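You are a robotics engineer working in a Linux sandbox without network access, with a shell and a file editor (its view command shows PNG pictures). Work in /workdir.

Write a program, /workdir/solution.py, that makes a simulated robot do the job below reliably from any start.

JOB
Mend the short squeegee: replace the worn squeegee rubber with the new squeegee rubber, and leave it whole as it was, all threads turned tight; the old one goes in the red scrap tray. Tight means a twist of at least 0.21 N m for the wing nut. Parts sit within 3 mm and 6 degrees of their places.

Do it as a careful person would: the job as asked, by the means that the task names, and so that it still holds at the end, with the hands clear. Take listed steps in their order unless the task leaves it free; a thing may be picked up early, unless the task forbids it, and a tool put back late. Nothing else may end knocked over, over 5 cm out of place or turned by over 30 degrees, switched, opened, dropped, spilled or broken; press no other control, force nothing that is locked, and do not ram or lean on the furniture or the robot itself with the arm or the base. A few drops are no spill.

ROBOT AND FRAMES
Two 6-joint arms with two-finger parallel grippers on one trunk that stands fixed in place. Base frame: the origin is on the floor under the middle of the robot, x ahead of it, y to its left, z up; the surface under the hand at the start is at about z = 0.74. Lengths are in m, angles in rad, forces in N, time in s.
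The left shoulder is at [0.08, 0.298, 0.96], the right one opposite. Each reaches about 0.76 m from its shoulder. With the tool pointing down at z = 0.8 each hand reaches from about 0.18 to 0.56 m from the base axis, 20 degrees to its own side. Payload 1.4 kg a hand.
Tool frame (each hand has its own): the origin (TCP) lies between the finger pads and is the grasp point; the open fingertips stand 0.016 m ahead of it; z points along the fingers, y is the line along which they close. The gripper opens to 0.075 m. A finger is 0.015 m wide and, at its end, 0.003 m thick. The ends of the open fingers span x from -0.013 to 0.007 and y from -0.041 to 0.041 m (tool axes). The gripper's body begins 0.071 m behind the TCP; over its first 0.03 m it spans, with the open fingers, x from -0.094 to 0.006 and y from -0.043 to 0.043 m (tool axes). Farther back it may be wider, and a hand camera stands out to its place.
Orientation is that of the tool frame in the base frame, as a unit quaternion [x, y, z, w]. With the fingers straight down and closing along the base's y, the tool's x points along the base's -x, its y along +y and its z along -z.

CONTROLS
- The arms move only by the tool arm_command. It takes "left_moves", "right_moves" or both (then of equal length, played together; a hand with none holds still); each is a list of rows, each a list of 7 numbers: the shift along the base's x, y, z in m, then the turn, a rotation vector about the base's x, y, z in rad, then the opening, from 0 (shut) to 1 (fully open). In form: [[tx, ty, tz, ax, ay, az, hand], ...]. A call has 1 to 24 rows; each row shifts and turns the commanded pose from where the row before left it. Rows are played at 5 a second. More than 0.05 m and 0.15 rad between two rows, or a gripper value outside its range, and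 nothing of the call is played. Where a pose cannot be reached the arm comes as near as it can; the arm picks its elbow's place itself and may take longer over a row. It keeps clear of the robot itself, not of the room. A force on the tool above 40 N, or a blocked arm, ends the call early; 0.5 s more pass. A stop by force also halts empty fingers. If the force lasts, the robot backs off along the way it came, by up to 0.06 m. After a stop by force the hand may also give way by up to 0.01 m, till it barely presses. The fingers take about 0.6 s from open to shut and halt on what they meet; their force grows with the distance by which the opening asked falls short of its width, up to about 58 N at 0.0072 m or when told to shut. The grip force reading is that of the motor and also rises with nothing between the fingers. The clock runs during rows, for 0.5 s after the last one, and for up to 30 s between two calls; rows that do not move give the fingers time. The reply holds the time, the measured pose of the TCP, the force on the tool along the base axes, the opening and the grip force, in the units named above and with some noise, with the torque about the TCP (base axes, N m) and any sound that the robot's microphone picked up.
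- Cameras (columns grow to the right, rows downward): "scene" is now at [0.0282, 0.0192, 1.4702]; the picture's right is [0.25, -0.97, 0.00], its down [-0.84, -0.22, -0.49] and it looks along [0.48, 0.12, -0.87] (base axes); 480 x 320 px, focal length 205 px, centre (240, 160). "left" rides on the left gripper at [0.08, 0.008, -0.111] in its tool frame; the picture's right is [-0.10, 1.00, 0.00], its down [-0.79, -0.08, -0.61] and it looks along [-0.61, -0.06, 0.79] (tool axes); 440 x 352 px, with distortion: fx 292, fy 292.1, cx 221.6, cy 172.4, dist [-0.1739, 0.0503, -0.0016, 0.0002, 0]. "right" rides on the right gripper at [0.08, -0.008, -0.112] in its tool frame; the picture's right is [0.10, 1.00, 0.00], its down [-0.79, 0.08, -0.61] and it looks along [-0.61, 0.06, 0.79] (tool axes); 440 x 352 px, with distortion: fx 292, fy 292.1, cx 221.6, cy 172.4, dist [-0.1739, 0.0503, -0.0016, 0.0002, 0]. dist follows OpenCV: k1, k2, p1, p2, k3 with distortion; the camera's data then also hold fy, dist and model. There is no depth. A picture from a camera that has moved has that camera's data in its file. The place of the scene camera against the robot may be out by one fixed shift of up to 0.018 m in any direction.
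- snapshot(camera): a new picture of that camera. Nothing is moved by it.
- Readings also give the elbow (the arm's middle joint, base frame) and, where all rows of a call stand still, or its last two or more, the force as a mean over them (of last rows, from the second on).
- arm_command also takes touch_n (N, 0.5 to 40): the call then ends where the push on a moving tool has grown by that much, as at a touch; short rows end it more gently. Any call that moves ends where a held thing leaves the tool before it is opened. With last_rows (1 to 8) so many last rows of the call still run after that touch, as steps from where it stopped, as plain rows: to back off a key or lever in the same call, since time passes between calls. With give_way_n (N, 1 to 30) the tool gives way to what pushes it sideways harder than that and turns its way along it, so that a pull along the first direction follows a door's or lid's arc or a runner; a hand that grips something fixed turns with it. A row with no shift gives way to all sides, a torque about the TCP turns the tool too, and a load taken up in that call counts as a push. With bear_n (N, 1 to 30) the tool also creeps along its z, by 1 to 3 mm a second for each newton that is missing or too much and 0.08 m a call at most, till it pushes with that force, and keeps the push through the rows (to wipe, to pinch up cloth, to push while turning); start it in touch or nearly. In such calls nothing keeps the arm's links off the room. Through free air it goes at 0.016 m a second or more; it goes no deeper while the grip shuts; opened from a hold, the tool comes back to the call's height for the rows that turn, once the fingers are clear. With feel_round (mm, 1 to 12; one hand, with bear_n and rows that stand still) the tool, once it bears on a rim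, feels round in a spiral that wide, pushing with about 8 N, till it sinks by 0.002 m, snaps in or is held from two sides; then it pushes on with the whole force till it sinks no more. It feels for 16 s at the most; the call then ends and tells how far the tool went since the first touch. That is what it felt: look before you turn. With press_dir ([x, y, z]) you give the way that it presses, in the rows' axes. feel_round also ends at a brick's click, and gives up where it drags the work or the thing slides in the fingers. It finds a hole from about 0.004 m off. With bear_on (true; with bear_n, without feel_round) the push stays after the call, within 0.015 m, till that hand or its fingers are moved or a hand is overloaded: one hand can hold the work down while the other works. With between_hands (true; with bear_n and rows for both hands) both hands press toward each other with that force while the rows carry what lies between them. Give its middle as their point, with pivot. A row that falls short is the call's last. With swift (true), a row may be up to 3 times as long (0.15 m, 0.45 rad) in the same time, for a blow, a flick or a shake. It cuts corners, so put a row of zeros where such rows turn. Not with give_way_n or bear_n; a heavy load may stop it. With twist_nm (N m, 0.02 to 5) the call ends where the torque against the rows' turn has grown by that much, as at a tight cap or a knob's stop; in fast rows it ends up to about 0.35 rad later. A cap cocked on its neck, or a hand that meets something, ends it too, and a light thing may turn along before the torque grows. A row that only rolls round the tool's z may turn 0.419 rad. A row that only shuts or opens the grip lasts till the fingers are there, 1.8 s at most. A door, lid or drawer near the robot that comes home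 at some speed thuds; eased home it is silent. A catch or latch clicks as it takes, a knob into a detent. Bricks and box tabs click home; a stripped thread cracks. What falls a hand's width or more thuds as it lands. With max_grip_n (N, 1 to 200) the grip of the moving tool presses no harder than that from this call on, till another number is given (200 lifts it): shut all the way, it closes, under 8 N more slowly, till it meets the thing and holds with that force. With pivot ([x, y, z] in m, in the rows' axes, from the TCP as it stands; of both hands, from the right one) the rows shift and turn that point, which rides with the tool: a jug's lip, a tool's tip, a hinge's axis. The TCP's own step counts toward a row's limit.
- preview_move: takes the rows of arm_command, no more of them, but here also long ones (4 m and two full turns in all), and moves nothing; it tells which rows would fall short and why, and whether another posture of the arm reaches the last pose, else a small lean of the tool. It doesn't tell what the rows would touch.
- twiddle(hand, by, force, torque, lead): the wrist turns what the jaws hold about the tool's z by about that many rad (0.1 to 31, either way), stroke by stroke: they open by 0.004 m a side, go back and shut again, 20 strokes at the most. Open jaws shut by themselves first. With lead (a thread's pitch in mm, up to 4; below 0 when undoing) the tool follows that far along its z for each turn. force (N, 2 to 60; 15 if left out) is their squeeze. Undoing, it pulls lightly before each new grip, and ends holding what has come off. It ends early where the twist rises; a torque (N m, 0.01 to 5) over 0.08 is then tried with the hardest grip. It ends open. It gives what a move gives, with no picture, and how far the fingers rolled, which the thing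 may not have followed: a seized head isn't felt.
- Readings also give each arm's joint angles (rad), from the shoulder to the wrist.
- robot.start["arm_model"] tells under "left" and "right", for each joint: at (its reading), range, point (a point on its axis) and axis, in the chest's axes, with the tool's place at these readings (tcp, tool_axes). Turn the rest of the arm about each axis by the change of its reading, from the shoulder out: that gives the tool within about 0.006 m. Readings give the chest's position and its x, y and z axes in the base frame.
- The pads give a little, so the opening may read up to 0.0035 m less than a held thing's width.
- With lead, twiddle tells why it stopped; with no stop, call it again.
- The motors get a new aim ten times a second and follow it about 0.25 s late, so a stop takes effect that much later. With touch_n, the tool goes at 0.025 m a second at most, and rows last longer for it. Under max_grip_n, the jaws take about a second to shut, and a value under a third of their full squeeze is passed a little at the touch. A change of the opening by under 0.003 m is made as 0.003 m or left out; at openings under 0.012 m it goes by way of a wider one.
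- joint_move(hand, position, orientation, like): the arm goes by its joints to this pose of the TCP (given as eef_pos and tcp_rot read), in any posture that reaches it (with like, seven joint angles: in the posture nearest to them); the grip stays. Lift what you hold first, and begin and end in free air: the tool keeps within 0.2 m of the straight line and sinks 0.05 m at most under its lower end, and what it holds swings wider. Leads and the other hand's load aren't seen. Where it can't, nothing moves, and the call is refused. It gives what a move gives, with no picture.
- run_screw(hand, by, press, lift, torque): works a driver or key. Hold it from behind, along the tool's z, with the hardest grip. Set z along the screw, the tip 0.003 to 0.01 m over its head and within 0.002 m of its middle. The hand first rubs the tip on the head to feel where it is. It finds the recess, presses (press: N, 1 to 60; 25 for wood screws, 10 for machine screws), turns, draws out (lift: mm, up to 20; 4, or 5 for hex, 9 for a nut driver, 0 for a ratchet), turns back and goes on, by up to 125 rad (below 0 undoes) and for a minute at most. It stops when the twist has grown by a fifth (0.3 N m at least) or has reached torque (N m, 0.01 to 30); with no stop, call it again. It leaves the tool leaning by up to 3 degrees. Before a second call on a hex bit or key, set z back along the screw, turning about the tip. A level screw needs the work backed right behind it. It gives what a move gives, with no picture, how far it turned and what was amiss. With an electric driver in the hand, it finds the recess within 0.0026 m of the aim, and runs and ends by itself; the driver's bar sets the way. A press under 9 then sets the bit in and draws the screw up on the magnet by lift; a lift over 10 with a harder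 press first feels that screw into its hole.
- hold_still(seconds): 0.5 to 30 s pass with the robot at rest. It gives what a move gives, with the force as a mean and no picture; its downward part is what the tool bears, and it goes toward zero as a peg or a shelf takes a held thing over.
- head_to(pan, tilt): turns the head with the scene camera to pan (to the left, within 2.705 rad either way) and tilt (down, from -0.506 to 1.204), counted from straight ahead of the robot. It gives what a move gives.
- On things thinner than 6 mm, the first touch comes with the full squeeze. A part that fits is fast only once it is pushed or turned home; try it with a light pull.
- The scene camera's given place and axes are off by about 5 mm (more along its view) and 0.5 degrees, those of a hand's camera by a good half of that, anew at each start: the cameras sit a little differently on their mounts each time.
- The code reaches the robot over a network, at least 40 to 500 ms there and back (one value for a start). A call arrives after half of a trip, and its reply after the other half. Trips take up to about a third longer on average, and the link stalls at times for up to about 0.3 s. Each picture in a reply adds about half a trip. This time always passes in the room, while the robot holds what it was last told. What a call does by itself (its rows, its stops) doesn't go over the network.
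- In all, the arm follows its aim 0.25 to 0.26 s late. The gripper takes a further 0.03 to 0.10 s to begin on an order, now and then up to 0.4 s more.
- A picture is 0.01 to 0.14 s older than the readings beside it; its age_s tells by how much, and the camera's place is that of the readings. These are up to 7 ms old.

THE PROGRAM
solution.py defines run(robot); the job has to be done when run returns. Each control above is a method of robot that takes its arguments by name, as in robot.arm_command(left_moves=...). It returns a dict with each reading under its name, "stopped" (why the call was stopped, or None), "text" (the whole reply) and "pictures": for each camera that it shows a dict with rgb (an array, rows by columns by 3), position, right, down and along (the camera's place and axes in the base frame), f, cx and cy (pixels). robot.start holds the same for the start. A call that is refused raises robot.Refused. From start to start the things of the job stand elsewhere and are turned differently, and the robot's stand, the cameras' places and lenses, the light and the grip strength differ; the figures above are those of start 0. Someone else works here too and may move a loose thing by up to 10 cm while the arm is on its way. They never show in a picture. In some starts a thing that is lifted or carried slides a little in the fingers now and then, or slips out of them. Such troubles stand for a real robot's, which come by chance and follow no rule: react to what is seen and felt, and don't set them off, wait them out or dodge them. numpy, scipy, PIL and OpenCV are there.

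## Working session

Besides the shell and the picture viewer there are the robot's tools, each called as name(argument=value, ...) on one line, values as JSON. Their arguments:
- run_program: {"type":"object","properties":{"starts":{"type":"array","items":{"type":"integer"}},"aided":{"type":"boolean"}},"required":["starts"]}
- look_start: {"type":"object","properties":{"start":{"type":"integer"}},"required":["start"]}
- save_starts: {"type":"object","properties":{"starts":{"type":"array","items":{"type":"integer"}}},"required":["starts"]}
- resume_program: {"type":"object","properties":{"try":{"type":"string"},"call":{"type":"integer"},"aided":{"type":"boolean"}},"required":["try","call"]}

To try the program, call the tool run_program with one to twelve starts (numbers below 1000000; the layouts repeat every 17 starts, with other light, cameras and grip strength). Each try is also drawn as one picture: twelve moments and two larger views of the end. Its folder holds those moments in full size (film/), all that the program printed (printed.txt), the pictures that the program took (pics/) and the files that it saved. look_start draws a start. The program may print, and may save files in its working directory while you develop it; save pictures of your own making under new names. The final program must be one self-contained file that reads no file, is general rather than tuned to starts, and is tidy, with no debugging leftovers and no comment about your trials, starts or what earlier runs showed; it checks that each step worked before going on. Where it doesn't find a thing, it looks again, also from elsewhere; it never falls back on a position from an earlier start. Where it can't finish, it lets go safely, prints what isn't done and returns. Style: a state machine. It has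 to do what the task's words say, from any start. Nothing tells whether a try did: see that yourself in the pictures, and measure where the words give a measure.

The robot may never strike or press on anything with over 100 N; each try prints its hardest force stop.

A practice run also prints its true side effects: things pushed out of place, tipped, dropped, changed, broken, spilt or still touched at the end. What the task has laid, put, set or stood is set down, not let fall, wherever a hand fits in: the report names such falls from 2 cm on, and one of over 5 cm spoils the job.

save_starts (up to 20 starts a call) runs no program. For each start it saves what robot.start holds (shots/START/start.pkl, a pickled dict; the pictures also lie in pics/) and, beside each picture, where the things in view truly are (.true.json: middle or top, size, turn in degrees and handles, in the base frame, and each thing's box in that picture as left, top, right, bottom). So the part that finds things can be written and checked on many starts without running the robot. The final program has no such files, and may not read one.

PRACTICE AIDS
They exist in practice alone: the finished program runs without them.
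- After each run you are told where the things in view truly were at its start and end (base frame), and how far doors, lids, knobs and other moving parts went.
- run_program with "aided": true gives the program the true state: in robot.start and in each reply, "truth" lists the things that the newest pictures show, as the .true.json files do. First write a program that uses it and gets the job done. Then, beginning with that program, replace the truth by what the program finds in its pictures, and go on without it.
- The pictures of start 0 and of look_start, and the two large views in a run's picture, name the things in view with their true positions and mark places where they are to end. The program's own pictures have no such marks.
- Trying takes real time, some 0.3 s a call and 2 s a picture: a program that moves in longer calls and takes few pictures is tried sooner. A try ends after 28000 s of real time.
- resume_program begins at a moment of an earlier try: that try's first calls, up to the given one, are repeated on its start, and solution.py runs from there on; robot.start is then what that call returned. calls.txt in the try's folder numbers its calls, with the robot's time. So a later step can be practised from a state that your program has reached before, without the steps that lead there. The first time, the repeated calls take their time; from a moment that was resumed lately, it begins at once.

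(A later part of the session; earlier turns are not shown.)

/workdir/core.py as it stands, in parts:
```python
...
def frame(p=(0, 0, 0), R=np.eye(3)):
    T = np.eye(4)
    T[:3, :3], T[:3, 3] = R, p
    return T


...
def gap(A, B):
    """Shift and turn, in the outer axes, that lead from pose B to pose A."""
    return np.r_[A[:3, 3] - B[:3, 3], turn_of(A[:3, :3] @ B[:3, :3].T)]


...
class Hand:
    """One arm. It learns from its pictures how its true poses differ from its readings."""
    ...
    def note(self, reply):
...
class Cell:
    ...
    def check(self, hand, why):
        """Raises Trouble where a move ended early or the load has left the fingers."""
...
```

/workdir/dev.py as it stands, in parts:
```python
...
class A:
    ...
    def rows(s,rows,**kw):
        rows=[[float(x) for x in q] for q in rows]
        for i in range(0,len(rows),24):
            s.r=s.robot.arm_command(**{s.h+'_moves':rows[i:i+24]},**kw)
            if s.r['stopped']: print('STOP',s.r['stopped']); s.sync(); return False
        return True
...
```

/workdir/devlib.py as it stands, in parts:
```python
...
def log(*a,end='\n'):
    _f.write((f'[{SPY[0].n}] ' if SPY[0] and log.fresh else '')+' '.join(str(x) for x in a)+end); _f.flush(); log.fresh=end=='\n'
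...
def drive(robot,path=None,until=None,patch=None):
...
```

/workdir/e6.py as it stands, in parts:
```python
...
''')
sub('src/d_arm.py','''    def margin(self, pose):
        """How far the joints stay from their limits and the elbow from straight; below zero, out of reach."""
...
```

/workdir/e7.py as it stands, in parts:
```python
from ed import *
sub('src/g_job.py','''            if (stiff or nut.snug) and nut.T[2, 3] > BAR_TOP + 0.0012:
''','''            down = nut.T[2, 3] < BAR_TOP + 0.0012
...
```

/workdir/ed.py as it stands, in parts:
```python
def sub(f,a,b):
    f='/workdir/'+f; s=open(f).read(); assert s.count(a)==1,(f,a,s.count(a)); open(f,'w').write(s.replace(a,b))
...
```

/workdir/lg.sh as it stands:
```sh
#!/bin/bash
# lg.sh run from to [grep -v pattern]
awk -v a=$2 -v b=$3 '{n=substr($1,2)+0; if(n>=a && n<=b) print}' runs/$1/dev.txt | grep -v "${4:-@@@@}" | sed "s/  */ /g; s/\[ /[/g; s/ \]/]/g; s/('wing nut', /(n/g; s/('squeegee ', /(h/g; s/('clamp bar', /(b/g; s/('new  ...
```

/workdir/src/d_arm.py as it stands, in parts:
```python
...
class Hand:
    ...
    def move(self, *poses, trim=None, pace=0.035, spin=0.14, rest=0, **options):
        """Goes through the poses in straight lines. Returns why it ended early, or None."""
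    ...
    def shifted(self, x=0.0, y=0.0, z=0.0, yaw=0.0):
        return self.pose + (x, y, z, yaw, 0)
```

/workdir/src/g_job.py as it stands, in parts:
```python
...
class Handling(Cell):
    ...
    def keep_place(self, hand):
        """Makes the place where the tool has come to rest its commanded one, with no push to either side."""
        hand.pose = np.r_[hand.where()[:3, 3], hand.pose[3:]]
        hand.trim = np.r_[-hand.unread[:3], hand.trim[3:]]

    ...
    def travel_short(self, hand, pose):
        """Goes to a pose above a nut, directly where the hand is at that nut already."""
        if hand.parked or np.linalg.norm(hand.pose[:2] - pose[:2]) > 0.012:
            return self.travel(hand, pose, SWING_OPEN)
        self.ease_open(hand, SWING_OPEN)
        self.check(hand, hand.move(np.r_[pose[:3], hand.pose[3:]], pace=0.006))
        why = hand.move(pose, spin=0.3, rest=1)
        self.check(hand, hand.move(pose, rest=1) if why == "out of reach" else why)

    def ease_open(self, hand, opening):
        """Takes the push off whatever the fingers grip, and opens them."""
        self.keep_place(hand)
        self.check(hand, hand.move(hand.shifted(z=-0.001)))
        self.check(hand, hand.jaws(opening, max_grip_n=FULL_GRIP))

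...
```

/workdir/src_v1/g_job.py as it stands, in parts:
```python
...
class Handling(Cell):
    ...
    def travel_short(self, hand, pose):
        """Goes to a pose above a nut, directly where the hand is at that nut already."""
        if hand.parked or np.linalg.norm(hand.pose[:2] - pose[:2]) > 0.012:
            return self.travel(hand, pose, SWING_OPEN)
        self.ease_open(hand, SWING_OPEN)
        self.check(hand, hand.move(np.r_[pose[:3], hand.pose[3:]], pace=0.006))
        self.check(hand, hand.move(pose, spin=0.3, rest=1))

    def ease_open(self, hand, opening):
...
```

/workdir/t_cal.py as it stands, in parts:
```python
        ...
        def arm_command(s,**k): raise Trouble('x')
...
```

run_program(starts=[38,42,18,21,25,35,17,19,37,40], aided=true)

```text
start 38: the program ran to its end; ended at 1649 s after 951 calls; force stops 0; side effects: none; picture: runs/047_start38/film.png
truly, at the start (base frame, m): new squeegee rubber middle [0.369, 0.295, 0.761], turned -90.0 degrees; clamp bar middle [0.355, 0.06, 0.768], turned -90.0 degrees; wing nut middle [0.355, 0.105, 0.781], turned -90.0 degrees; wing nut middle [0.355, 0.015, 0.781], turned -90.0 degrees; worn squeegee rubber middle [0.343, 0.06, 0.759], turned -90.0 degrees; red scrap tray top [0.375, -0.18, 0.753], turned -90.0 degrees; squeegee holder middle [0.379, 0.06, 0.767], turned -90.0 degrees; squeegee work board middle [0.325, 0.06, 0.748], turned -90.0 degrees; red scrap tray middle [0.375, -0.18, 0.761], turned -90.0 degrees; squeegee leaflet middle [0.652, 0.143, 0.873], turned -83.0 degrees
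truly, at the end (base frame, m): new squeegee rubber middle [0.344, 0.06, 0.759], turned -90.0 degrees; clamp bar middle [0.357, 0.06, 0.768], turned -90.0 degrees; wing nut middle [0.356, 0.105, 0.781], turned 134.0 degrees; wing nut middle [0.356, 0.015, 0.781], turned 116.0 degrees; worn squeegee rubber middle [0.375, -0.184, 0.757], turned -90.0 degrees; red scrap tray top [0.376, -0.18, 0.753], turned -90.0 degrees; red scrap tray middle [0.376, -0.18, 0.761], turned -90.0 degrees; squeegee work board middle [0.326, 0.06, 0.748], turned -90.0 degrees; squeegee holder middle [0.38, 0.06, 0.767], turned -90.0 degrees; printed yellow t-shirt middle [0.391, 0.67, 0.775], its own corners (two of the hem, then the upper outer ends) [[0.472, 0.665, 0.742], [0.396, 0.647, 0.741], [0.375, 0.768, 0.741], [0.452, 0.597, 0.743]], the middle of its top edge [0.299, 0.723, 0.742], 17% lying open
done {('fit_new', -1): 2}

start 42: the program ran to its end; ended at 1420 s after 922 calls; force stops 0; side effects: none; picture: runs/047_start42/film.png
truly, at the start (base frame, m): new squeegee rubber middle [0.369, 0.295, 0.761], turned -90.0 degrees; clamp bar middle [0.355, 0.06, 0.768], turned -90.0 degrees; wing nut middle [0.355, 0.105, 0.781], turned -90.0 degrees; wing nut middle [0.355, 0.015, 0.781], turned -90.0 degrees; worn squeegee rubber middle [0.343, 0.06, 0.759], turned -90.0 degrees; red scrap tray top [0.375, -0.18, 0.753], turned -90.0 degrees; squeegee holder middle [0.379, 0.06, 0.767], turned -90.0 degrees; squeegee work board middle [0.325, 0.06, 0.748], turned -90.0 degrees; red scrap tray middle [0.375, -0.18, 0.761], turned -90.0 degrees; squeegee leaflet middle [0.649, 0.106, 0.873], turned -97.0 degrees
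truly, at the end (base frame, m): new squeegee rubber middle [0.344, 0.06, 0.759], turned -90.0 degrees; clamp bar middle [0.355, 0.059, 0.768], turned -90.0 degrees; wing nut middle [0.356, 0.105, 0.781], turned -59.0 degrees; wing nut middle [0.355, 0.015, 0.781], turned 106.0 degrees; worn squeegee rubber middle [0.375, -0.181, 0.757], turned -89.0 degrees; red scrap tray top [0.376, -0.18, 0.753], turned -90.0 degrees; red scrap tray middle [0.376, -0.18, 0.761], turned -90.0 degrees; squeegee work board middle [0.326, 0.06, 0.748], turned -90.0 degrees; squeegee holder middle [0.38, 0.06, 0.767], turned -90.0 degrees; printed yellow t-shirt middle [0.391, 0.67, 0.775], its own corners (two of the hem, then the upper outer ends) [[0.471, 0.666, 0.742], [0.396, 0.647, 0.741], [0.374, 0.768, 0.741], [0.452, 0.597, 0.743]], the middle of its top edge [0.299, 0.723, 0.742], 17% lying open
done {}

start 18: the program ran to its end; ended at 1363 s after 899 calls; force stops 0; side effects: none; picture: runs/047_start18/film.png
truly, at the start (base frame, m): new squeegee rubber middle [0.369, 0.295, 0.761], turned -90.0 degrees; clamp bar middle [0.355, 0.06, 0.768], turned -90.0 degrees; wing nut middle [0.355, 0.105, 0.781], turned -90.0 degrees; wing nut middle [0.355, 0.015, 0.781], turned -90.0 degrees; worn squeegee rubber middle [0.343, 0.06, 0.759], turned -90.0 degrees; red scrap tray top [0.375, -0.18, 0.753], turned -90.0 degrees; squeegee work board middle [0.325, 0.06, 0.748], turned -90.0 degrees; squeegee holder middle [0.379, 0.06, 0.767], turned -90.0 degrees; red scrap tray middle [0.375, -0.18, 0.761], turned -90.0 degrees; squeegee leaflet middle [0.632, 0.076, 0.873], turned -97.0 degrees
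truly, at the end (base frame, m): new squeegee rubber middle [0.344, 0.061, 0.759], turned -90.0 degrees; clamp bar middle [0.355, 0.061, 0.768], turned -90.0 degrees; wing nut middle [0.356, 0.105, 0.781], turned 136.0 degrees; wing nut middle [0.355, 0.015, 0.781], turned 125.0 degrees; worn squeegee rubber middle [0.375, -0.181, 0.757], turned -89.0 degrees; red scrap tray top [0.375, -0.18, 0.753], turned -90.0 degrees; red scrap tray middle [0.375, -0.18, 0.761], turned -90.0 degrees; squeegee work board middle [0.325, 0.06, 0.748], turned -90.0 degrees; squeegee holder middle [0.379, 0.06, 0.767], turned -90.0 degrees; printed yellow t-shirt middle [0.391, 0.67, 0.775], its own corners (two of the hem, then the upper outer ends) [[0.471, 0.666, 0.742], [0.396, 0.647, 0.741], [0.374, 0.768, 0.741], [0.452, 0.597, 0.743]], the middle of its top edge [0.299, 0.723, 0.742], 17% lying open
done {}

start 21: the program ran to its end; ended at 1325 s after 898 calls; force stops 0; side effects: none; picture: runs/047_start21/film.png
truly, at the start (base frame, m): new squeegee rubber middle [0.369, 0.295, 0.761], turned -90.0 degrees; clamp bar middle [0.355, 0.06, 0.768], turned -90.0 degrees; wing nut middle [0.355, 0.105, 0.781], turned -90.0 degrees; wing nut middle [0.355, 0.015, 0.781], turned -90.0 degrees; worn squeegee rubber middle [0.343, 0.06, 0.759], turned -90.0 degrees; red scrap tray top [0.375, -0.18, 0.753], turned -90.0 degrees; squeegee work board middle [0.325, 0.06, 0.748], turned -90.0 degrees; squeegee holder middle [0.379, 0.06, 0.767], turned -90.0 degrees; red scrap tray middle [0.375, -0.18, 0.761], turned -90.0 degrees; squeegee leaflet middle [0.652, 0.143, 0.873], turned -83.0 degrees
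truly, at the end (base frame, m): new squeegee rubber middle [0.344, 0.061, 0.759], turned -90.0 degrees; clamp bar middle [0.356, 0.061, 0.768], turned -90.0 degrees; wing nut middle [0.356, 0.105, 0.781], turned -61.0 degrees; wing nut middle [0.355, 0.015, 0.781], turned 109.0 degrees; worn squeegee rubber middle [0.376, -0.182, 0.757], turned -89.0 degrees; red scrap tray top [0.375, -0.18, 0.753], turned -90.0 degrees; red scrap tray middle [0.375, -0.18, 0.761], turned -90.0 degrees; squeegee work board middle [0.325, 0.06, 0.748], turned -90.0 degrees; squeegee holder middle [0.379, 0.06, 0.767], turned -90.0 degrees; printed yellow t-shirt middle [0.391, 0.67, 0.775], its own corners (two of the hem, then the upper outer ends) [[0.472, 0.665, 0.742], [0.396, 0.647, 0.741], [0.375, 0.768, 0.741], [0.452, 0.597, 0.743]], the middle of its top edge [0.299, 0.723, 0.742], 17% lying open
done {}

start 25: the program ran to its end; ended at 1414 s after 909 calls; force stops 0; side effects: none; picture: runs/047_start25/film.png
truly, at the start (base frame, m): new squeegee rubber middle [0.369, 0.295, 0.761], turned -90.0 degrees; clamp bar middle [0.355, 0.06, 0.768], turned -90.0 degrees; wing nut middle [0.355, 0.105, 0.781], turned -90.0 degrees; wing nut middle [0.355, 0.015, 0.781], turned -90.0 degrees; worn squeegee rubber middle [0.343, 0.06, 0.759], turned -90.0 degrees; red scrap tray top [0.375, -0.18, 0.753], turned -90.0 degrees; red scrap tray middle [0.375, -0.18, 0.761], turned -90.0 degrees; squeegee holder middle [0.379, 0.06, 0.767], turned -90.0 degrees; squeegee work board middle [0.325, 0.06, 0.748], turned -90.0 degrees; squeegee leaflet middle [0.649, 0.105, 0.873], turned -97.0 degrees
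truly, at the end (base frame, m): new squeegee rubber middle [0.344, 0.061, 0.759], turned -91.0 degrees; clamp bar middle [0.355, 0.06, 0.768], turned -90.0 degrees; wing nut middle [0.356, 0.105, 0.781], turned 122.0 degrees; wing nut middle [0.355, 0.015, 0.781], turned -66.0 degrees; worn squeegee rubber middle [0.374, -0.185, 0.757], turned -88.0 degrees; red scrap tray top [0.375, -0.18, 0.753], turned -90.0 degrees; red scrap tray middle [0.375, -0.18, 0.761], turned -90.0 degrees; squeegee work board middle [0.325, 0.06, 0.748], turned -90.0 degrees; squeegee holder middle [0.379, 0.06, 0.767], turned -90.0 degrees; printed yellow t-shirt middle [0.391, 0.67, 0.775], its own corners (two of the hem, then the upper outer ends) [[0.472, 0.665, 0.742], [0.396, 0.647, 0.741], [0.375, 0.768, 0.741], [0.452, 0.597, 0.743]], the middle of its top edge [0.299, 0.723, 0.742], 17% lying open
done {}

start 35: the program ran to its end; ended at 1722 s after 945 calls; force stops 0; side effects: none; picture: runs/047_start35/film.png
truly, at the start (base frame, m): new squeegee rubber middle [0.369, 0.295, 0.761], turned -90.0 degrees; clamp bar middle [0.355, 0.06, 0.768], turned -90.0 degrees; wing nut middle [0.355, 0.105, 0.781], turned -90.0 degrees; wing nut middle [0.355, 0.015, 0.781], turned -90.0 degrees; worn squeegee rubber middle [0.343, 0.06, 0.759], turned -90.0 degrees; red scrap tray top [0.375, -0.18, 0.753], turned -90.0 degrees; squeegee work board middle [0.325, 0.06, 0.748], turned -90.0 degrees; squeegee holder middle [0.379, 0.06, 0.767], turned -90.0 degrees; red scrap tray middle [0.375, -0.18, 0.761], turned -90.0 degrees; squeegee leaflet middle [0.632, 0.076, 0.873], turned -97.0 degrees
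truly, at the end (base frame, m): new squeegee rubber middle [0.344, 0.059, 0.759], turned -90.0 degrees; clamp bar middle [0.356, 0.06, 0.768], turned -90.0 degrees; wing nut middle [0.356, 0.104, 0.781], turned -61.0 degrees; wing nut middle [0.355, 0.014, 0.781], turned 111.0 degrees; worn squeegee rubber middle [0.375, -0.183, 0.757], turned -89.0 degrees; red scrap tray top [0.376, -0.18, 0.753], turned -90.0 degrees; red scrap tray middle [0.376, -0.18, 0.761], turned -90.0 degrees; squeegee work board middle [0.325, 0.06, 0.748], turned -90.0 degrees; squeegee holder middle [0.379, 0.059, 0.767], turned -90.0 degrees; printed yellow t-shirt middle [0.391, 0.67, 0.775], its own corners (two of the hem, then the upper outer ends) [[0.471, 0.666, 0.742], [0.396, 0.647, 0.741], [0.374, 0.768, 0.741], [0.452, 0.597, 0.743]], the middle of its top edge [0.299, 0.723, 0.742], 17% lying open
done {}

start 17: the program ran to its end; ended at 1566 s after 909 calls; force stops 0; side effects: none; picture: runs/047_start17/film.png
truly, at the start (base frame, m): new squeegee rubber middle [0.419, 0.345, 0.761], turned -90.0 degrees; clamp bar middle [0.405, 0.11, 0.768], turned -90.0 degrees; wing nut middle [0.405, 0.155, 0.781], turned -90.0 degrees; wing nut middle [0.405, 0.065, 0.781], turned -90.0 degrees; worn squeegee rubber middle [0.393, 0.11, 0.759], turned -90.0 degrees; red scrap tray top [0.425, -0.13, 0.753], turned -90.0 degrees; squeegee work board middle [0.375, 0.11, 0.748], turned -90.0 degrees; squeegee holder middle [0.429, 0.11, 0.767], turned -90.0 degrees; red scrap tray middle [0.425, -0.13, 0.761], turned -90.0 degrees; squeegee leaflet middle [0.679, 0.192, 0.873], turned -103.0 degrees
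truly, at the end (base frame, m): new squeegee rubber middle [0.394, 0.111, 0.759], turned -90.0 degrees; clamp bar middle [0.405, 0.11, 0.768], turned -90.0 degrees; wing nut middle [0.406, 0.155, 0.781], turned 137.0 degrees; wing nut middle [0.405, 0.065, 0.781], turned 124.0 degrees; worn squeegee rubber middle [0.425, -0.129, 0.757], turned -90.0 degrees; red scrap tray top [0.426, -0.13, 0.753], turned -90.0 degrees; squeegee work board middle [0.376, 0.11, 0.748], turned -90.0 degrees; red scrap tray middle [0.426, -0.13, 0.761], turned -90.0 degrees; squeegee holder middle [0.43, 0.11, 0.767], turned -90.0 degrees; printed yellow t-shirt middle [0.441, 0.72, 0.775], its own corners (two of the hem, then the upper outer ends) [[0.522, 0.715, 0.742], [0.446, 0.697, 0.741], [0.425, 0.818, 0.741], [0.502, 0.647, 0.743]], the middle of its top edge [0.349, 0.773, 0.742], 17% lying open
done {}

start 19: the program ran to its end; ended at 1420 s after 887 calls; force stops 0; side effects: none; picture: runs/047_start19/film.png
truly, at the start (base frame, m): new squeegee rubber middle [0.419, 0.345, 0.761], turned -90.0 degrees; clamp bar middle [0.405, 0.11, 0.768], turned -90.0 degrees; wing nut middle [0.405, 0.155, 0.781], turned -90.0 degrees; wing nut middle [0.405, 0.065, 0.781], turned -90.0 degrees; worn squeegee rubber middle [0.393, 0.11, 0.759], turned -90.0 degrees; red scrap tray top [0.425, -0.13, 0.753], turned -90.0 degrees; squeegee work board middle [0.375, 0.11, 0.748], turned -90.0 degrees; squeegee holder middle [0.429, 0.11, 0.767], turned -90.0 degrees; red scrap tray middle [0.425, -0.13, 0.761], turned -90.0 degrees; squeegee leaflet middle [0.668, 0.117, 0.873], turned -92.0 degrees
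truly, at the end (base frame, m): new squeegee rubber middle [0.393, 0.111, 0.759], turned -90.0 degrees; clamp bar middle [0.405, 0.111, 0.768], turned -90.0 degrees; wing nut middle [0.406, 0.156, 0.781], turned -46.0 degrees; wing nut middle [0.405, 0.066, 0.781], turned 121.0 degrees; worn squeegee rubber middle [0.426, -0.133, 0.757], turned -90.0 degrees; red scrap tray top [0.426, -0.13, 0.753], turned -90.0 degrees; squeegee work board middle [0.375, 0.11, 0.748], turned -90.0 degrees; red scrap tray middle [0.426, -0.13, 0.761], turned -90.0 degrees; squeegee holder middle [0.429, 0.11, 0.767], turned -90.0 degrees; printed yellow t-shirt middle [0.441, 0.72, 0.775], its own corners (two of the hem, then the upper outer ends) [[0.521, 0.716, 0.742], [0.446, 0.697, 0.741], [0.424, 0.818, 0.741], [0.501, 0.647, 0.743]], the middle of its top edge [0.349, 0.773, 0.742], 17% lying open
done {}

start 37: the program ran to its end; ended at 1775 s after 901 calls; force stops 0; side effects: none; picture: runs/047_start37/film.png
truly, at the start (base frame, m): new squeegee rubber middle [0.469, 0.245, 0.761], turned -90.0 degrees; clamp bar middle [0.455, 0.01, 0.768], turned -90.0 degrees; wing nut middle [0.455, 0.055, 0.781], turned -90.0 degrees; wing nut middle [0.455, -0.035, 0.781], turned -90.0 degrees; worn squeegee rubber middle [0.443, 0.01, 0.759], turned -90.0 degrees; red scrap tray top [0.475, -0.23, 0.753], turned -90.0 degrees; red scrap tray middle [0.475, -0.23, 0.761], turned -90.0 degrees; squeegee work board middle [0.425, 0.01, 0.748], turned -90.0 degrees; squeegee holder middle [0.479, 0.01, 0.767], turned -90.0 degrees
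truly, at the end (base frame, m): new squeegee rubber middle [0.444, 0.011, 0.759], turned -90.0 degrees; clamp bar middle [0.456, 0.011, 0.768], turned -90.0 degrees; wing nut middle [0.456, 0.055, 0.781], turned -166.0 degrees; wing nut middle [0.455, -0.035, 0.781], turned 117.0 degrees; worn squeegee rubber middle [0.476, -0.233, 0.757], turned -89.0 degrees; red scrap tray top [0.476, -0.23, 0.753], turned -90.0 degrees; red scrap tray middle [0.476, -0.23, 0.761], turned -90.0 degrees; printed yellow t-shirt middle [0.491, 0.62, 0.775], its own corners (two of the hem, then the upper outer ends) [[0.571, 0.616, 0.742], [0.496, 0.598, 0.741], [0.474, 0.719, 0.741], [0.552, 0.547, 0.743]], the middle of its top edge [0.399, 0.673, 0.742], 17% lying open; squeegee work board middle [0.425, 0.01, 0.748], turned -90.0 degrees
done {}

start 40: the program ran to its end; ended at 1601 s after 1092 calls; force stops 0; side effects: none; picture: runs/047_start40/film.png
truly, at the start (base frame, m): new squeegee rubber middle [0.469, 0.295, 0.761], turned -90.0 degrees; clamp bar middle [0.455, 0.06, 0.768], turned -90.0 degrees; wing nut middle [0.455, 0.105, 0.781], turned -90.0 degrees; wing nut middle [0.455, 0.015, 0.781], turned -90.0 degrees; worn squeegee rubber middle [0.443, 0.06, 0.759], turned -90.0 degrees; red scrap tray top [0.475, -0.18, 0.753], turned -90.0 degrees; red scrap tray middle [0.475, -0.18, 0.761], turned -90.0 degrees; squeegee work board middle [0.425, 0.06, 0.748], turned -90.0 degrees; squeegee holder middle [0.479, 0.06, 0.767], turned -90.0 degrees
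truly, at the end (base frame, m): new squeegee rubber middle [0.444, 0.061, 0.759], turned -90.0 degrees; clamp bar middle [0.455, 0.06, 0.768], turned -90.0 degrees; wing nut middle [0.456, 0.106, 0.781], turned 119.0 degrees; wing nut middle [0.455, 0.016, 0.781], turned 97.0 degrees; worn squeegee rubber middle [0.474, -0.182, 0.757], turned -89.0 degrees; red scrap tray top [0.476, -0.18, 0.753], turned -90.0 degrees; red scrap tray middle [0.476, -0.18, 0.761], turned -90.0 degrees; squeegee work board middle [0.425, 0.06, 0.748], turned -90.0 degrees; squeegee holder middle [0.479, 0.06, 0.767], turned -90.0 degrees; printed yellow t-shirt middle [0.491, 0.67, 0.775], its own corners (two of the hem, then the upper outer ends) [[0.571, 0.666, 0.742], [0.496, 0.648, 0.741], [0.474, 0.769, 0.741], [0.552, 0.597, 0.743]], the middle of its top edge [0.399, 0.723, 0.742], 17% lying open
try_nuts {('try_nuts', 1): 8}
```

```bash
cd /workdir; grep -n "failed\|STOP\|holds a twist\|STATE try" runs/047_start40/dev.txt | cut -c1-220; for s in 38 42 18 21 25 35 17 19 37; do echo "== $s: $(grep -h 'failed\|STOP\|holds a twist' runs/047_start$s/dev.txt | sed 's/the wing nut holds a twist of //; s/ N m//' | tr '\n' ' ' | cut -c1-300)"; done
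```

```text
209:[658] the wing nut holds a twist of 0.42 N m
269:[836] the wing nut holds a twist of 0.42 N m
273:[845] === STATE try_nuts 1 clock 1336.4 pics 126 real 1999
287:[878] the wing nut holds a twist of 0.43 N m
288:[881] failed: the left arm was stopped: out of reach
289:[882] === STATE try_nuts 1 clock 1373.4 pics 137 real 2048
300:[907] the wing nut holds a twist of 0.46 N m
301:[910] failed: the left arm was stopped: out of reach
302:[912] === STATE try_nuts 1 clock 1403.2 pics 145 real 2085
313:[939] the wing nut holds a twist of 0.48 N m
314:[942] failed: the left arm was stopped: out of reach
315:[944] === STATE try_nuts 1 clock 1435.8 pics 153 real 2126
326:[971] the wing nut holds a twist of 0.55 N m
327:[974] failed: the left arm was stopped: out of reach
328:[976] === STATE try_nuts 1 clock 1468.2 pics 161 real 2165
339:[1008] the wing nut holds a twist of 0.60 N m
340:[1011] failed: the left arm was stopped: out of reach
341:[1014] === STATE try_nuts 1 clock 1507.7 pics 169 real 2211
347:[1036] failed: the hand did not come to rest at the wing nut
348:[1039] === STATE try_nuts 1 clock 1537.3 pics 172 real 2233
354:[1061] failed: the hand did not come to rest at the wing nut
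355:[1064] === STATE try_nuts 1 clock 1566.9 pics 175 real 2259
361:[1086] failed: the hand did not come to rest at the wing nut
== 38: [401] STOP stopped in row 4 (left hand): the held thing left the tool; the commanded pose is now the measured one clock: 737.5 left_eef_pos: [0.3711, 0.3171, 0.7976] left_tcp_rot: [0.71, 0.699, -0.042, 0.075] left_ft_force: [0.9, 0.5, -1.6] left_mean force: [1.12, 0.88, -3.23] left_moment: [0.07, -0
== 42: [659] 0.48 [832] 0.46 [871] 0.55 [904] 0.47 
== 18: [648] 0.45 [815] 0.43 [848] 0.48 [881] 0.48 
== 21: [642] 0.43 [812] 0.44 [845] 0.47 [880] 0.52 
== 25: [654] 0.46 [825] 0.44 [858] 0.44 [891] 0.47 
== 35: [669] 0.42 [860] 0.44 [893] 0.44 [927] 0.45 
== 17: [654] 0.42 [825] 0.44 [858] 0.43 [891] 0.42 
== 19: [634] 0.45 [803] 0.45 [836] 0.44 [869] 0.49 
== 37: [649] 0.43 [815] 0.45 [849] 0.52 [883] 0.47 
```

```bash
cd /workdir; for s in 38 42 18 21 25 35 17 19 37 40; do echo "== $s: $(grep -h 'GRIP wing' runs/047_start$s/dev.txt | sed 's/GRIP wing nut //; s/clear //' | tr '\n' ' ' | cut -c1-300)"; done
```

```text
== 38: [153] left 180 -10 0.149 [299] left 0 0 0.127 [519] left 0 0 0.039 [712] left 180 -10 0.068 
== 42: [159] left 180 -10 0.169 [302] left 0 0 0.144 [501] left 0 0 0.053 [673] left 180 -10 0.083 
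== 18: [159] left 180 -10 0.169 [300] left 0 0 0.144 [485] left 0 0 0.053 [662] left 180 -10 0.083 
== 21: [155] left 180 -10 0.139 [299] left 0 0 0.119 [482] left 0 0 0.036 [656] left 180 -10 0.065 
== 25: [150] left 180 -10 0.164 [287] left 0 0 0.132 [490] left 0 0 0.051 [668] left 180 -10 0.083 
== 35: [165] left 180 -10 0.158 [306] left 0 0 0.129 [506] left 0 0 0.049 [683] left 180 -10 0.047 [686] left 180 -10 0.080 
== 17: [151] left 0 0 0.179 [297] left 0 10 0.137 [490] left 0 10 0.029 [668] left 0 0 0.038 
== 19: [144] left 0 0 0.197 [284] left 0 10 0.158 [465] left 0 10 0.047 [648] left 0 0 0.051 
== 37: [151] left 0 10 0.207 [292] right 0 10 0.224 [482] left 0 16 0.059 [485] left 0 16 0.047 [663] right 0 16 0.069 
== 40: [149] left 0 10 0.219 [289] left 0 10 0.205 [496] left 0 10 0.087 [672] left 0 10 0.079 [675] left 0 10 0.060 
```

```bash
cd /workdir; W=210 ./lg.sh 047_start40 826 912; W=210 ./lg.sh 047_start40 1008 1040;  cat runs/042_start40/printed.txt | head -12 | cut -c1-420
```

```text
[832] step -32 tw 0.27 
[833] step -34 tw 0.27 
[834] step -34 tw 0.30 
[835] step -32 tw 0.49 
[836] step -17 tw 0.67 
[836] the wing nut holds a twist of 0.42 N m
[841] look l [-1.21 44.2 43.3] miss [1.44 1.76 3.2 0.23 -0.51 1.16] F [3.6 -1.8 -1.3] w 0.0432 [(n[456,106,781],119,0),(n[455,16,781],126,0)]
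[845] look l [1.14 47.8 46.16] miss [-0.92 -1.85 0.34 -1.13 -0.69 -0.72] F [-2.48 1.17 -0.27] w 0.0432 [(n[456,106,781],119,0),(n[455,16,781],126,0)]
[845] gauge (np.float64(0.24),[0.5,45.8,22.8,0.0,0.0,-60.0])
[845] === STATE try_nuts 1 clock 1336.4 pics 126 real 1999
[845] step: check that both wing nuts are tight
[849] look l [-0.42 -41.68 48.96] miss [0.28 -3.54 -2.46 0.56 -0.47 -1.34] F [-1.5 0.4 1.5] w 0.0432 [(n[456,106,781],119,0),(n[455,16,781],126,0)]
[853] look l [2.49 -42.26 46.48] miss [-2.63 -2.96 0.02 -0.78 0.05 -2.69] F [-2.65 2.02 -0.23] w 0.0432 [(n[456,106,781],119,0),(n[455,16,781],126,0)]
[853] gauge (np.float64(0.25),[-0.2,-44.8,22.6,0.0,0.0,-54.6])
[856] look l [-2. -44.41 38.24] miss [1.76 -0.43 -1.74 -0.34 -0.94 -0.83] F [-1.4 1. 2.2] w 0.0432 [(n[456,106,781],119,0),(n[455,16,781],126,0)]
[864] step -5 tw 0.46 [(n[456,106,781],119,0),(n[455,16,781],125,0),(h[479,61,767],-90,0)]
[866] step -5 tw 0.39 [(n[456,106,781],119,0),(n[455,16,781],125,0),(h[479,61,767],-90,0)]
[868] step -5 tw 0.29 [(n[456,106,781],119,0),(n[455,16,781],125,0),(h[479,61,767],-90,0)]
[870] step -5 tw 0.43 [(n[456,106,781],119,0),(n[455,16,781],125,0),(h[479,61,767],-90,0)]
[872] step -5 tw 0.56 [(n[456,106,781],119,0),(n[455,16,781],121,0),(h[479,61,767],-90,0)]
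[874] step -5 tw 0.60 [(n[456,106,781],119,0),(n[455,16,781],116,0),(h[479,61,767],-90,0)]
[876] step -5 tw 0.63 [(n[456,106,781],119,0),(n[455,16,781],112,0),(h[479,60,767],-90,0)]
[878] step -5 tw 0.68 [(n[455,106,781],119,0),(n[455,16,781],107,0),(h[479,60,767],-90,0)]
[878] the wing nut holds a twist of 0.43 N m
[881] failed: the left arm was stopped: out of reach
[882] === STATE try_nuts 1 clock 1373.4 pics 137 real 2048
[882] step: check that both wing nuts are tight
[887] look l [-1.25 -42.84 41.59] miss [1.01 -2. 4.91 0.41 0.07 1.4] F [5.5 -4.2 -0.6] w 0.0432 [(n[456,106,781],119,0),(n[455,16,781],107,0)]
[891] look l [2.63 -40.18 44.21] miss [-2.88 -4.66 2.29 -0.07 0.81 -0.82] F [0.71 -0.22 0.03] w 0.0432 [(n[456,106,781],119,0),(n[455,16,781],107,0)]
[891] gauge (np.float64(0.09),[-0.2,-44.9,22.8,0.0,0.0,-73.5])
[894] look l [-1.77 -43.7 35.94] miss [1.58 -1.24 0.56 0.21 -0.16 0.89] F [-3.8 2.5 2.2] w 0.0432 [(n[456,106,781],119,0),(n[455,16,781],107,0)]
[899] step -5 tw 0.30 [(n[456,106,781],119,0),(n[455,16,781],107,0),(h[479,60,767],-90,0)]
[901] step -5 tw 0.24 [(n[456,106,781],119,0),(n[455,16,781],107,0),(h[479,60,767],-90,0)]
[903] step -5 tw 0.13 [(n[456,106,781],119,0),(n[455,16,781],107,0),(h[479,60,767],-90,0)]
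[905] step -5 tw 0.29 [(n[456,106,781],119,0),(n[455,16,781],107,0),(h[479,61,767],-90,0)]
[907] step -5 tw 0.54 [(n[456,106,781],119,0),(n[455,16,781],105,0),(h[479,60,767],-90,0)]
[907] the wing nut holds a twist of 0.46 N m
[910] failed: the left arm was stopped: out of reach
[912] === STATE try_nuts 1 clock 1403.2 pics 145 real 2085
[912] step: check that both wing nuts are tight
[1008] step -5 tw 0.66 [(n[456,106,781],119,0),(n[456,16,781],98,0),(h[480,61,767],-90,0)]
[1008] the wing nut holds a twist of 0.60 N m
[1011] failed: the left arm was stopped: out of reach
[1014] === STATE try_nuts 1 clock 1507.7 pics 169 real 2211
[1014] step: check that both wing nuts are tight
[1019] look l [0.33 -41.25 26.1] miss [0.13 -3.57 20.4 0.1 0.25 1.51] F [2.8 -2.5 -1.2] w 0.0432 [(n[456,106,781],119,0),(n[456,16,781],97,0)]
[1023] look l [3.19 -38.05 28.81] miss [-2.73 -6.78 17.69 -0.36 0.46 -0.6] F [-1.19 1.02 0.05] w 0.0432 [(n[456,106,781],119,0),(n[455,16,781],97,0)]
[1023] gauge (np.float64(0.1),[-0.1,-44.6,22.9,0.0,0.0,-81.9])
[1026] look l [0.6 -40.5 21.35] miss [-0.65 -4.14 15.15 -0.02 -0.13 0.7] F [-0.4 0.5 1.9] w 0.0432 [(n[456,106,781],119,0),(n[455,16,781],97,0)]
[1036] failed: the hand did not come to rest at the wing nut
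[1039] === STATE try_nuts 1 clock 1537.3 pics 172 real 2233
[1039] step: check that both wing nuts are tight
clock: 1105.3
left_eef_pos: [0.4515, 0.0161, 0.7946]
left_tcp_rot: [0.553, 0.828, -0.062, 0.066]
left_ft_force: [-0.1, 0.0, 0.3]
left_mean force: [-0.24, 0.57, 0.1]
left_moment: [0.0, 0.0, -0.01]
left_width: 0.0431
left_gripper_force: 0.2
left_joint angles: [0.634, 1.009, 0.0, 1.049, 0.946, 1.454, -0.536]
left_elbow: [0.256, 0.1561, 1.1011]
left hand out of reach, approached as far as the arm can: row 1 (row 1: the arm can't take that pose from this posture; short by 0.0 m and 0.052 rad)
right_eef_pos: [0.2322, -0.3547, 0.9554]
```

```bash
cd /workdir; cat > solution.py <<'E'
import sys; sys.path.insert(0,'/workdir')
from devlib import *
_send=Hand.send
def send(self,rows,**o):
    for k in range(0,len(rows),24):
        self.note(self.robot.arm_command(**{f"{self.side}_moves": np.asarray(rows[k:k + 24]).tolist()}, **o))
        t=self.reply['text']; bad="out of reach" in t
        log('send',len(rows),np.array(rows).sum(0)[:6].round(4).tolist(),o,'aim-read',gap(self.aim,self.read)*U,'w',self.width,'M',self.moment,'F',self.force,[l for l in t.split('\n') if 'out of reach' in l],self.reply['stopped'])
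        if bad:
            for i in range(2):
                self.note(self.robot.hold_still(seconds=0.5)); log('hold',gap(self.aim,self.read)*U,self.q)
    return None
Hand.send=send
def run(robot):
    drive(robot,'/workdir/runs/047_start40/s_845.pkl',until='inspect')
E
```

```text
(no output)
```

resume_program(try="047_start40", call=845)

```text
start 40: the program ran to its end; ended at 1421 s after 65 calls; force stops 0; side effects: none; picture: runs/048_start40/film.png
truly, at the start (base frame, m): new squeegee rubber middle [0.469, 0.295, 0.761], turned -90.0 degrees; clamp bar middle [0.455, 0.06, 0.768], turned -90.0 degrees; wing nut middle [0.455, 0.105, 0.781], turned -90.0 degrees; wing nut middle [0.455, 0.015, 0.781], turned -90.0 degrees; worn squeegee rubber middle [0.443, 0.06, 0.759], turned -90.0 degrees; red scrap tray top [0.475, -0.18, 0.753], turned -90.0 degrees; red scrap tray middle [0.475, -0.18, 0.761], turned -90.0 degrees; squeegee work board middle [0.425, 0.06, 0.748], turned -90.0 degrees; squeegee holder middle [0.479, 0.06, 0.767], turned -90.0 degrees
truly, at the end (base frame, m): new squeegee rubber middle [0.444, 0.061, 0.759], turned -90.0 degrees; clamp bar middle [0.455, 0.06, 0.768], turned -90.0 degrees; wing nut middle [0.456, 0.106, 0.781], turned 114.0 degrees; wing nut middle [0.455, 0.016, 0.781], turned 106.0 degrees; worn squeegee rubber middle [0.474, -0.182, 0.757], turned -89.0 degrees; red scrap tray top [0.476, -0.18, 0.753], turned -90.0 degrees; squeegee holder middle [0.479, 0.06, 0.767], turned -90.0 degrees; squeegee work board middle [0.425, 0.06, 0.748], turned -90.0 degrees; squeegee leaflet middle [0.734, 0.104, 0.873], turned -105.0 degrees; red scrap tray middle [0.476, -0.18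, 0.761], turned -90.0 degrees
inspect {}
```

```bash
cd /workdir; W=330 ./lg.sh 048_start40 856 885 | sed "s/{'max_grip_n'/{g/"
```

```text
[856] look l [-1.39 -44.47 38.14] miss [1.44 -0.72 -1.64 -0.37 -0.92 -0.75] F [-0.3 -0.4 1.6] w 0.0432 
[857] send 4 [0.0008,-0.0004,-0.0093,-0.004,-0.01,-0.007] {} aim-read [4.42 -2.94 0.55 -0.41 -1.39 -1.38] w 0.0431 M [0.09 0.04 -0.04] F [4.51 -2.89 1.78] [] None
[858] send 3 [0.0028,-0.0012,0.002,-0.004,-0.009,-0.008] {} aim-read [2.19 -0.77 -0.47 -0.06 -1.05 -1.88] w 0.0432 M [-0.01 0.03 0.02] F [-2.34 1.74 0.81] [] None
[859] send 1 [0.0,0.0,0.0,0.0,0.0,0.0] {g: 200} aim-read [2.44 -0.55 -0.17 -0.01 -1.19 -1.82] w 0.0117 M [0.03 0.1 -0.01] F [3.22 -1.96 1.18] [] None
[860] send 1 [-0.0026,0.0006,-0.0079,0.0,0.0,0.0] {} aim-read [0.52 0.4 -6.79 0.2 -0.78 -1.84] w 0.0117 M [0.05 0.19 -0.04] F [4.3 -2.6 11.2] [] None
[861] send 3 [-0.0001,0.0001,0.0,0.0,-0.003,-0.087] {} aim-read [0.8 1.13 -6.59 0.13 -0.77 -4.12] w 0.0117 M [-0.01 -0.02 0.26] F [0.28 -1.36 9.87] [] None
[862] send 3 [-0.0002,0.0002,0.0,0.001,-0.003,-0.087] {} aim-read [0.34 1.1 -6.4 0.27 -0.5 -3.62] w 0.0116 M [-0.01 -0.06 0.19] F [-1. -0.17 8.96] [] None
[863] send 3 [-0.0001,0.0001,-0.0001,0.0,-0.003,-0.087] {} aim-read [0.11 0.91 -6.2 0.24 -0.69 -3.17] w 0.0114 M [0.01 -0.06 0.13] F [-6.51 3.66 7.78] [] None
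[864] send 3 [-0.0001,0.0002,0.0,0.001,-0.003,-0.087] {} aim-read [-0.02 0.83 -6.41 0.32 -0.44 -4.13] w 0.0113 M [0.08 0.17 0.25] F [3.66 -3.45 10.36] [] None
[865] send 3 [-0.0001,0.0001,-0.0001,0.0,-0.003,-0.087] {} aim-read [0.15 1.27 -6.42 0.41 -0.76 -4.3] w 0.0113 M [0.03 0.08 0.33] F [-6.25 3.18 7.29] [] None
[866] send 3 [-0.0001,0.0002,0.0,0.0,-0.003,-0.087] {} aim-read [-0.07 1.11 -6.53 0.5 -0.8 -4.88] w 0.0113 M [0.07 0.15 0.39] F [2.36 -2.88 10.17] [] None
[867] send 3 [-0.0001,0.0001,0.0,0.001,-0.004,-0.087] {} aim-read [0.36 2.01 -6.52 0.42 -0.93 -4.9] w 0.0113 M [-0.21 0.1 0.45] F [-5.15 3.54 7.19] [] None
[868] send 3 [-0.0002,0.0003,-0.0001,0.0,-0.003,-0.087] {} aim-read [0.31 2.06 -6.63 0.53 -0.78 -5.1] w 0.0112 M [-0.25 0.12 0.53] F [-2.15 0.65 7.89] [] None
[868] the wing nut holds a twist of 0.45 N m
[869] send 1 [-0.0004,-0.002,0.0055,0.0,0.001,0.0] {} aim-read [0.21 0.66 -2.13 0.54 -0.67 -4.54] w 0.0112 M [-0.38 0.07 0.44] F [-6.1 5.8 0.1] [] None
[870] send 1 [0.0,0.0,0.0,0.0,0.0,0.0] {g: 200} aim-read [-0.37 0.63 -2.75 0.77 -0.77 -4.69] w 0.0432 M [0.01 0. 0.] F [0.23 -0.18 0.37] ["left hand out of reach,approached as far as the arm can: row 1 (row 1: the arm can't take that pose from this posture; short by 0.0 m and 0.052 rad)"] None
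[871] hold [-0.37 0.63 -2.75 0.77 -0.77 -4.69] [0.64 0.97 1.12 0.92 1.39 -0.91]
[872] hold [-0.27 0.63 -2.75 0.77 -0.77 -4.69] [0.64 0.97 1.12 0.92 1.39 -0.91]
[873] send 4 [0.0019,0.0035,0.0205,0.0,-0.001,0.0] {} aim-read [0.33 -1.12 4.46 0.61 -0.87 -5.18] w 0.0432 M [0.02 -0.06 0.1] F [0.5 -1.1 -2.9] [] None
[874] send 9 [-0.0005,-0.0035,0.0006,-0.013,0.074,2.102] {'swift': True} aim-read [0.03 -0.16 1.79 0.7 0.39 -3.18] w 0.0432 M [-0.09 -0.03 -0.05] F [-3.4 2.1 -1.2] [] None
[875] look l [-0.23 -44.46 44.19] miss [0.29 -0.73 2.31 0.8 1.5 -2.27] F [-3.4 2.1 -1.2] w 0.0432 
[876] send 10 [-0.0008,0.002,-0.0003,0.007,-0.037,-1.048] {} aim-read [0.98 -3.51 0.5 0.44 -0.29 -5.39] w 0.0432 M [0.04 0.01 0.09] F [2.18 -1.37 -0.04] [] None
[877] send 6 [0.0004,0.001,-0.0002,0.003,-0.018,-0.523] {} aim-read [-2.34 -1.89 -1.15 0.89 0.16 -5.35] w 0.0432 M [-0.03 -0.06 0.04] F [-0.96 0.83 0.64] [] None
[878] send 6 [0.0009,0.0005,-0.0001,0.003,-0.018,-0.522] {} aim-read [-2.29 -1.22 -2.34 0.65 -0.03 -4.99] w 0.0432 M [-0.01 -0.04 0.05] F [-7.15 5. 0.55] [] None
[879] look l [2.98 -42.75 48.62] miss [-2.93 -2.44 -2.12 0.89 1.14 -4.21] F [-7.15 5. 0.55] w 0.0432 
[879] gauge (np.float64(0.47),[-0.3,-45.0,22.5,0.0,0.0,-74.6])
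[880] send 3 [-0.0001,-0.0004,0.0181,0.004,0.009,0.008] {} aim-read [-2.87 -1.44 0.37 0.53 0.01 -4.56] w 0.0432 M [-0.02 -0.09 0.02] F [-4.1 2.6 -0.2] [] None
[881] send 11 [0.0001,0.0868,0.0,0.017,0.072,2.273] {'swift': True} aim-read [-0.79 -0.99 1.78 0.13 0.61 -3.37] w 0.0432 M [-0.08 -0.01 -0.03] F [6.8 -3.3 -0.9] [] None
[882] send 5 [-0.0001,-0.0001,-0.0184,0.0,0.0,0.0] {} aim-read [1.68 -1.51 -2.11 0.13 0.37 -3.85] w 0.0432 M [0.02 0.1 -0.04] F [-0.3 -0.3 1.9] [] None
[883] look l [-1.7 47.92 48.55] miss [2.15 -2.11 -2.05 0. 0.38 -3.76] F [-0.3 -0.3 1.9] w 0.0432 
[884] send 10 [-0.0012,0.0019,-0.0003,-0.009,-0.029,-1.049] {} aim-read [1.35 -3.52 -1.8 0.04 0.03 -5.41] w 0.0432 M [0.03 0.03 0.06] F [-6.06 2.98 0.62] [] None
[885] send 6 [0.0003,0.001,-0.0002,-0.005,-0.014,-0.523] {} aim-read [-2.7 -0.66 -1.75 0.68 0.54 -5.21] w 0.0432 M [0.04 -0.07 0.08] F [-1.23 0.57 0.93] [] None
```

```bash
cd /workdir; cat > t_tw.py <<'E'
import re,sys,glob
for f in sorted(glob.glob(f'runs/{sys.argv[1]}_*/dev.txt')):
    L=open(f).read().split('STATE try_nuts')
    if len(L)<2: continue
    out=[];drag=0;cur=[]
    for l in L[1].split('\n'):
        m=re.search(r'gauge \(np.float64\(([-\d.]+)\)',l)
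        if m: drag=float(m.group(1))
        m=re.search(r'step -?\d+ tw ([-\d.]+) (.*)',l)
        if m:
            nuts=sorted((int(b),int(c)) for b,c in re.findall(r"'wing nut', \[\d+, (-?\d+), \d+\], (-?\d+)",m.group(2)))
            cur.append((float(m.group(1))-drag,[c for b,c in nuts]))
        if 'holds a twist' in l:
            k=len(out)
            out.append('drag %.2f: '%drag+' '.join('%.2f/%s'%(t,(n[min(k,len(n)-1)]-cur[0][1][min(k,len(cur[0][1])-1)]) if n and cur[0][1] else '?') for t,n in cur)); cur=[]
    print(f[9:16]); print('   '+'\n   '.join(out))
E
python3 t_tw.py 047
cat > e8.py <<'E'
from ed import *
sub('src/g_job.py','''        why = hand.move(pose, spin=0.3, rest=1)
        self.check(hand, hand.move(pose, rest=1) if why == "out of reach" else why)
''','''        self.check(hand, hand.move(pose, spin=0.3, rest=1))
''')
sub('src/g_job.py','''        """Takes the push off whatever the fingers grip, and opens them."""
        self.keep_place(hand)
        self.check(hand, hand.move(hand.shifted(z=-0.001)))
''','''        """Takes the push and the twist off whatever the fingers grip, and opens them."""
        self.keep_place(hand)
        self.check(hand, hand.move(hand.shifted(z=-0.001, yaw=gap(hand.read, hand.aim)[5])))
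''')
sub('src/d_arm.py','''            if why:
                self.note(self.robot.hold_still(seconds=0.5))
''','''            if why == "out of reach" and not np.asarray(rows)[:, :6].any():
                # A wrist that lags while only the jaws move is left as it stands.
                self.aim = frame(self.aim[:3, 3], self.read[:3, :3])
            elif why:
                self.note(self.robot.hold_still(seconds=0.5))
''')
E
python3 e8.py; ./build.sh; cat > solution.py <<'E'
import sys; sys.path.insert(0,'/workdir')
from devlib import *
_send=Hand.send
def send(self,rows,**o):
    why=_send(self,rows,**o)
    log('send',len(rows),np.array(rows).sum(0)[:6].round(4).tolist(),'aim-read',gap(self.aim,self.read)*U,'w',self.width,'M',self.moment,'out of reach' in self.reply['text'],why)
    return why
Hand.send=send
def run(robot):
    drive(robot,'/workdir/runs/047_start40/s_845.pkl')
E
```

```text
start17
   drag 0.07: 0.12/0 0.11/0 0.04/0 0.17/0 0.43/-2
   drag 0.06: 0.18/0 0.11/-1 0.05/-1 0.05/-1 0.43/-1
start18
   drag 0.11: 0.10/0 0.06/0 -0.01/0 0.18/0 0.48/-2
   drag 0.09: 0.10/0 0.03/0 0.04/0 0.36/-1 0.47/-4
start19
   drag 0.09: 0.12/0 0.06/0 0.01/0 0.32/-1 0.44/-4
   drag 0.06: 0.20/0 0.09/0 0.04/0 0.10/0 0.48/-1
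start21
   drag 0.09: 0.23/0 0.11/0 0.14/0 0.17/0 0.47/-3
   drag 0.10: 0.16/0 0.13/0 0.02/0 0.16/0 0.40/-2 0.52/-7
start25
   drag 0.12: 0.16/0 0.06/0 0.02/0 0.10/0 0.44/-3
   drag 0.11: 0.12/0 0.06/0 0.02/0 0.22/0 0.47/-3
start35
   drag 0.11: 0.18/0 0.12/0 0.06/0 0.20/0 0.43/-4
   drag 0.09: 0.18/0 0.10/0 0.06/0 0.18/0 0.44/-2
start37
   drag 0.09: 0.09/0 0.03/0 -0.01/0 0.32/0 0.52/-4
   drag 0.07: 0.15/0 0.04/0 0.06/0 0.08/0 0.47/-1
start38
   drag 0.16: 0.12/0 0.09/0 -0.02/0 0.22/0 0.45/-3
   drag 0.14: 0.15/0 0.07/-1 0.04/-1 0.21/-1 0.46/-4
start40
   drag 0.25: 0.21/0 0.14/0 0.04/0 0.18/0 0.31/-4 0.35/-9 0.38/-13 0.43/-18
start42
   drag 0.11: 0.15/0 0.08/0 0.04/0 0.17/0 0.37/-2 0.40/-7 0.40/-12 0.55/-15
   drag 0.10: 0.15/0 0.07/0 -0.02/0 0.21/0 0.46/-3
```

resume_program(try="047_start40", call=845)

```text
start 40: the program ran to its end; ended at 1426 s after 69 calls; force stops 0; side effects: none; picture: runs/049_start40/film.png
truly, at the start (base frame, m): new squeegee rubber middle [0.469, 0.295, 0.761], turned -90.0 degrees; clamp bar middle [0.455, 0.06, 0.768], turned -90.0 degrees; wing nut middle [0.455, 0.105, 0.781], turned -90.0 degrees; wing nut middle [0.455, 0.015, 0.781], turned -90.0 degrees; worn squeegee rubber middle [0.443, 0.06, 0.759], turned -90.0 degrees; red scrap tray top [0.475, -0.18, 0.753], turned -90.0 degrees; red scrap tray middle [0.475, -0.18, 0.761], turned -90.0 degrees; squeegee work board middle [0.425, 0.06, 0.748], turned -90.0 degrees; squeegee holder middle [0.479, 0.06, 0.767], turned -90.0 degrees
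truly, at the end (base frame, m): new squeegee rubber middle [0.443, 0.061, 0.759], turned -90.0 degrees; clamp bar middle [0.455, 0.06, 0.768], turned -90.0 degrees; wing nut middle [0.455, 0.105, 0.781], turned 114.0 degrees; wing nut middle [0.455, 0.015, 0.781], turned 110.0 degrees; worn squeegee rubber middle [0.474, -0.182, 0.757], turned -89.0 degrees; red scrap tray top [0.476, -0.18, 0.753], turned -90.0 degrees; red scrap tray middle [0.476, -0.18, 0.761], turned -90.0 degrees; squeegee work board middle [0.425, 0.06, 0.748], turned -90.0 degrees; squeegee holder middle [0.479, 0.06, 0.767], turned -90.0 degrees; printed yellow t-shirt middle [0.491, 0.67, 0.775], its own corners (two of the hem, then the upper outer ends) [[0.571, 0.666, 0.742], [0.496, 0.648, 0.741], [0.474, 0.769, 0.741], [0.552, 0.597, 0.743]], the middle of its top edge [0.399, 0.723, 0.742], 17% lying open
done {}
```

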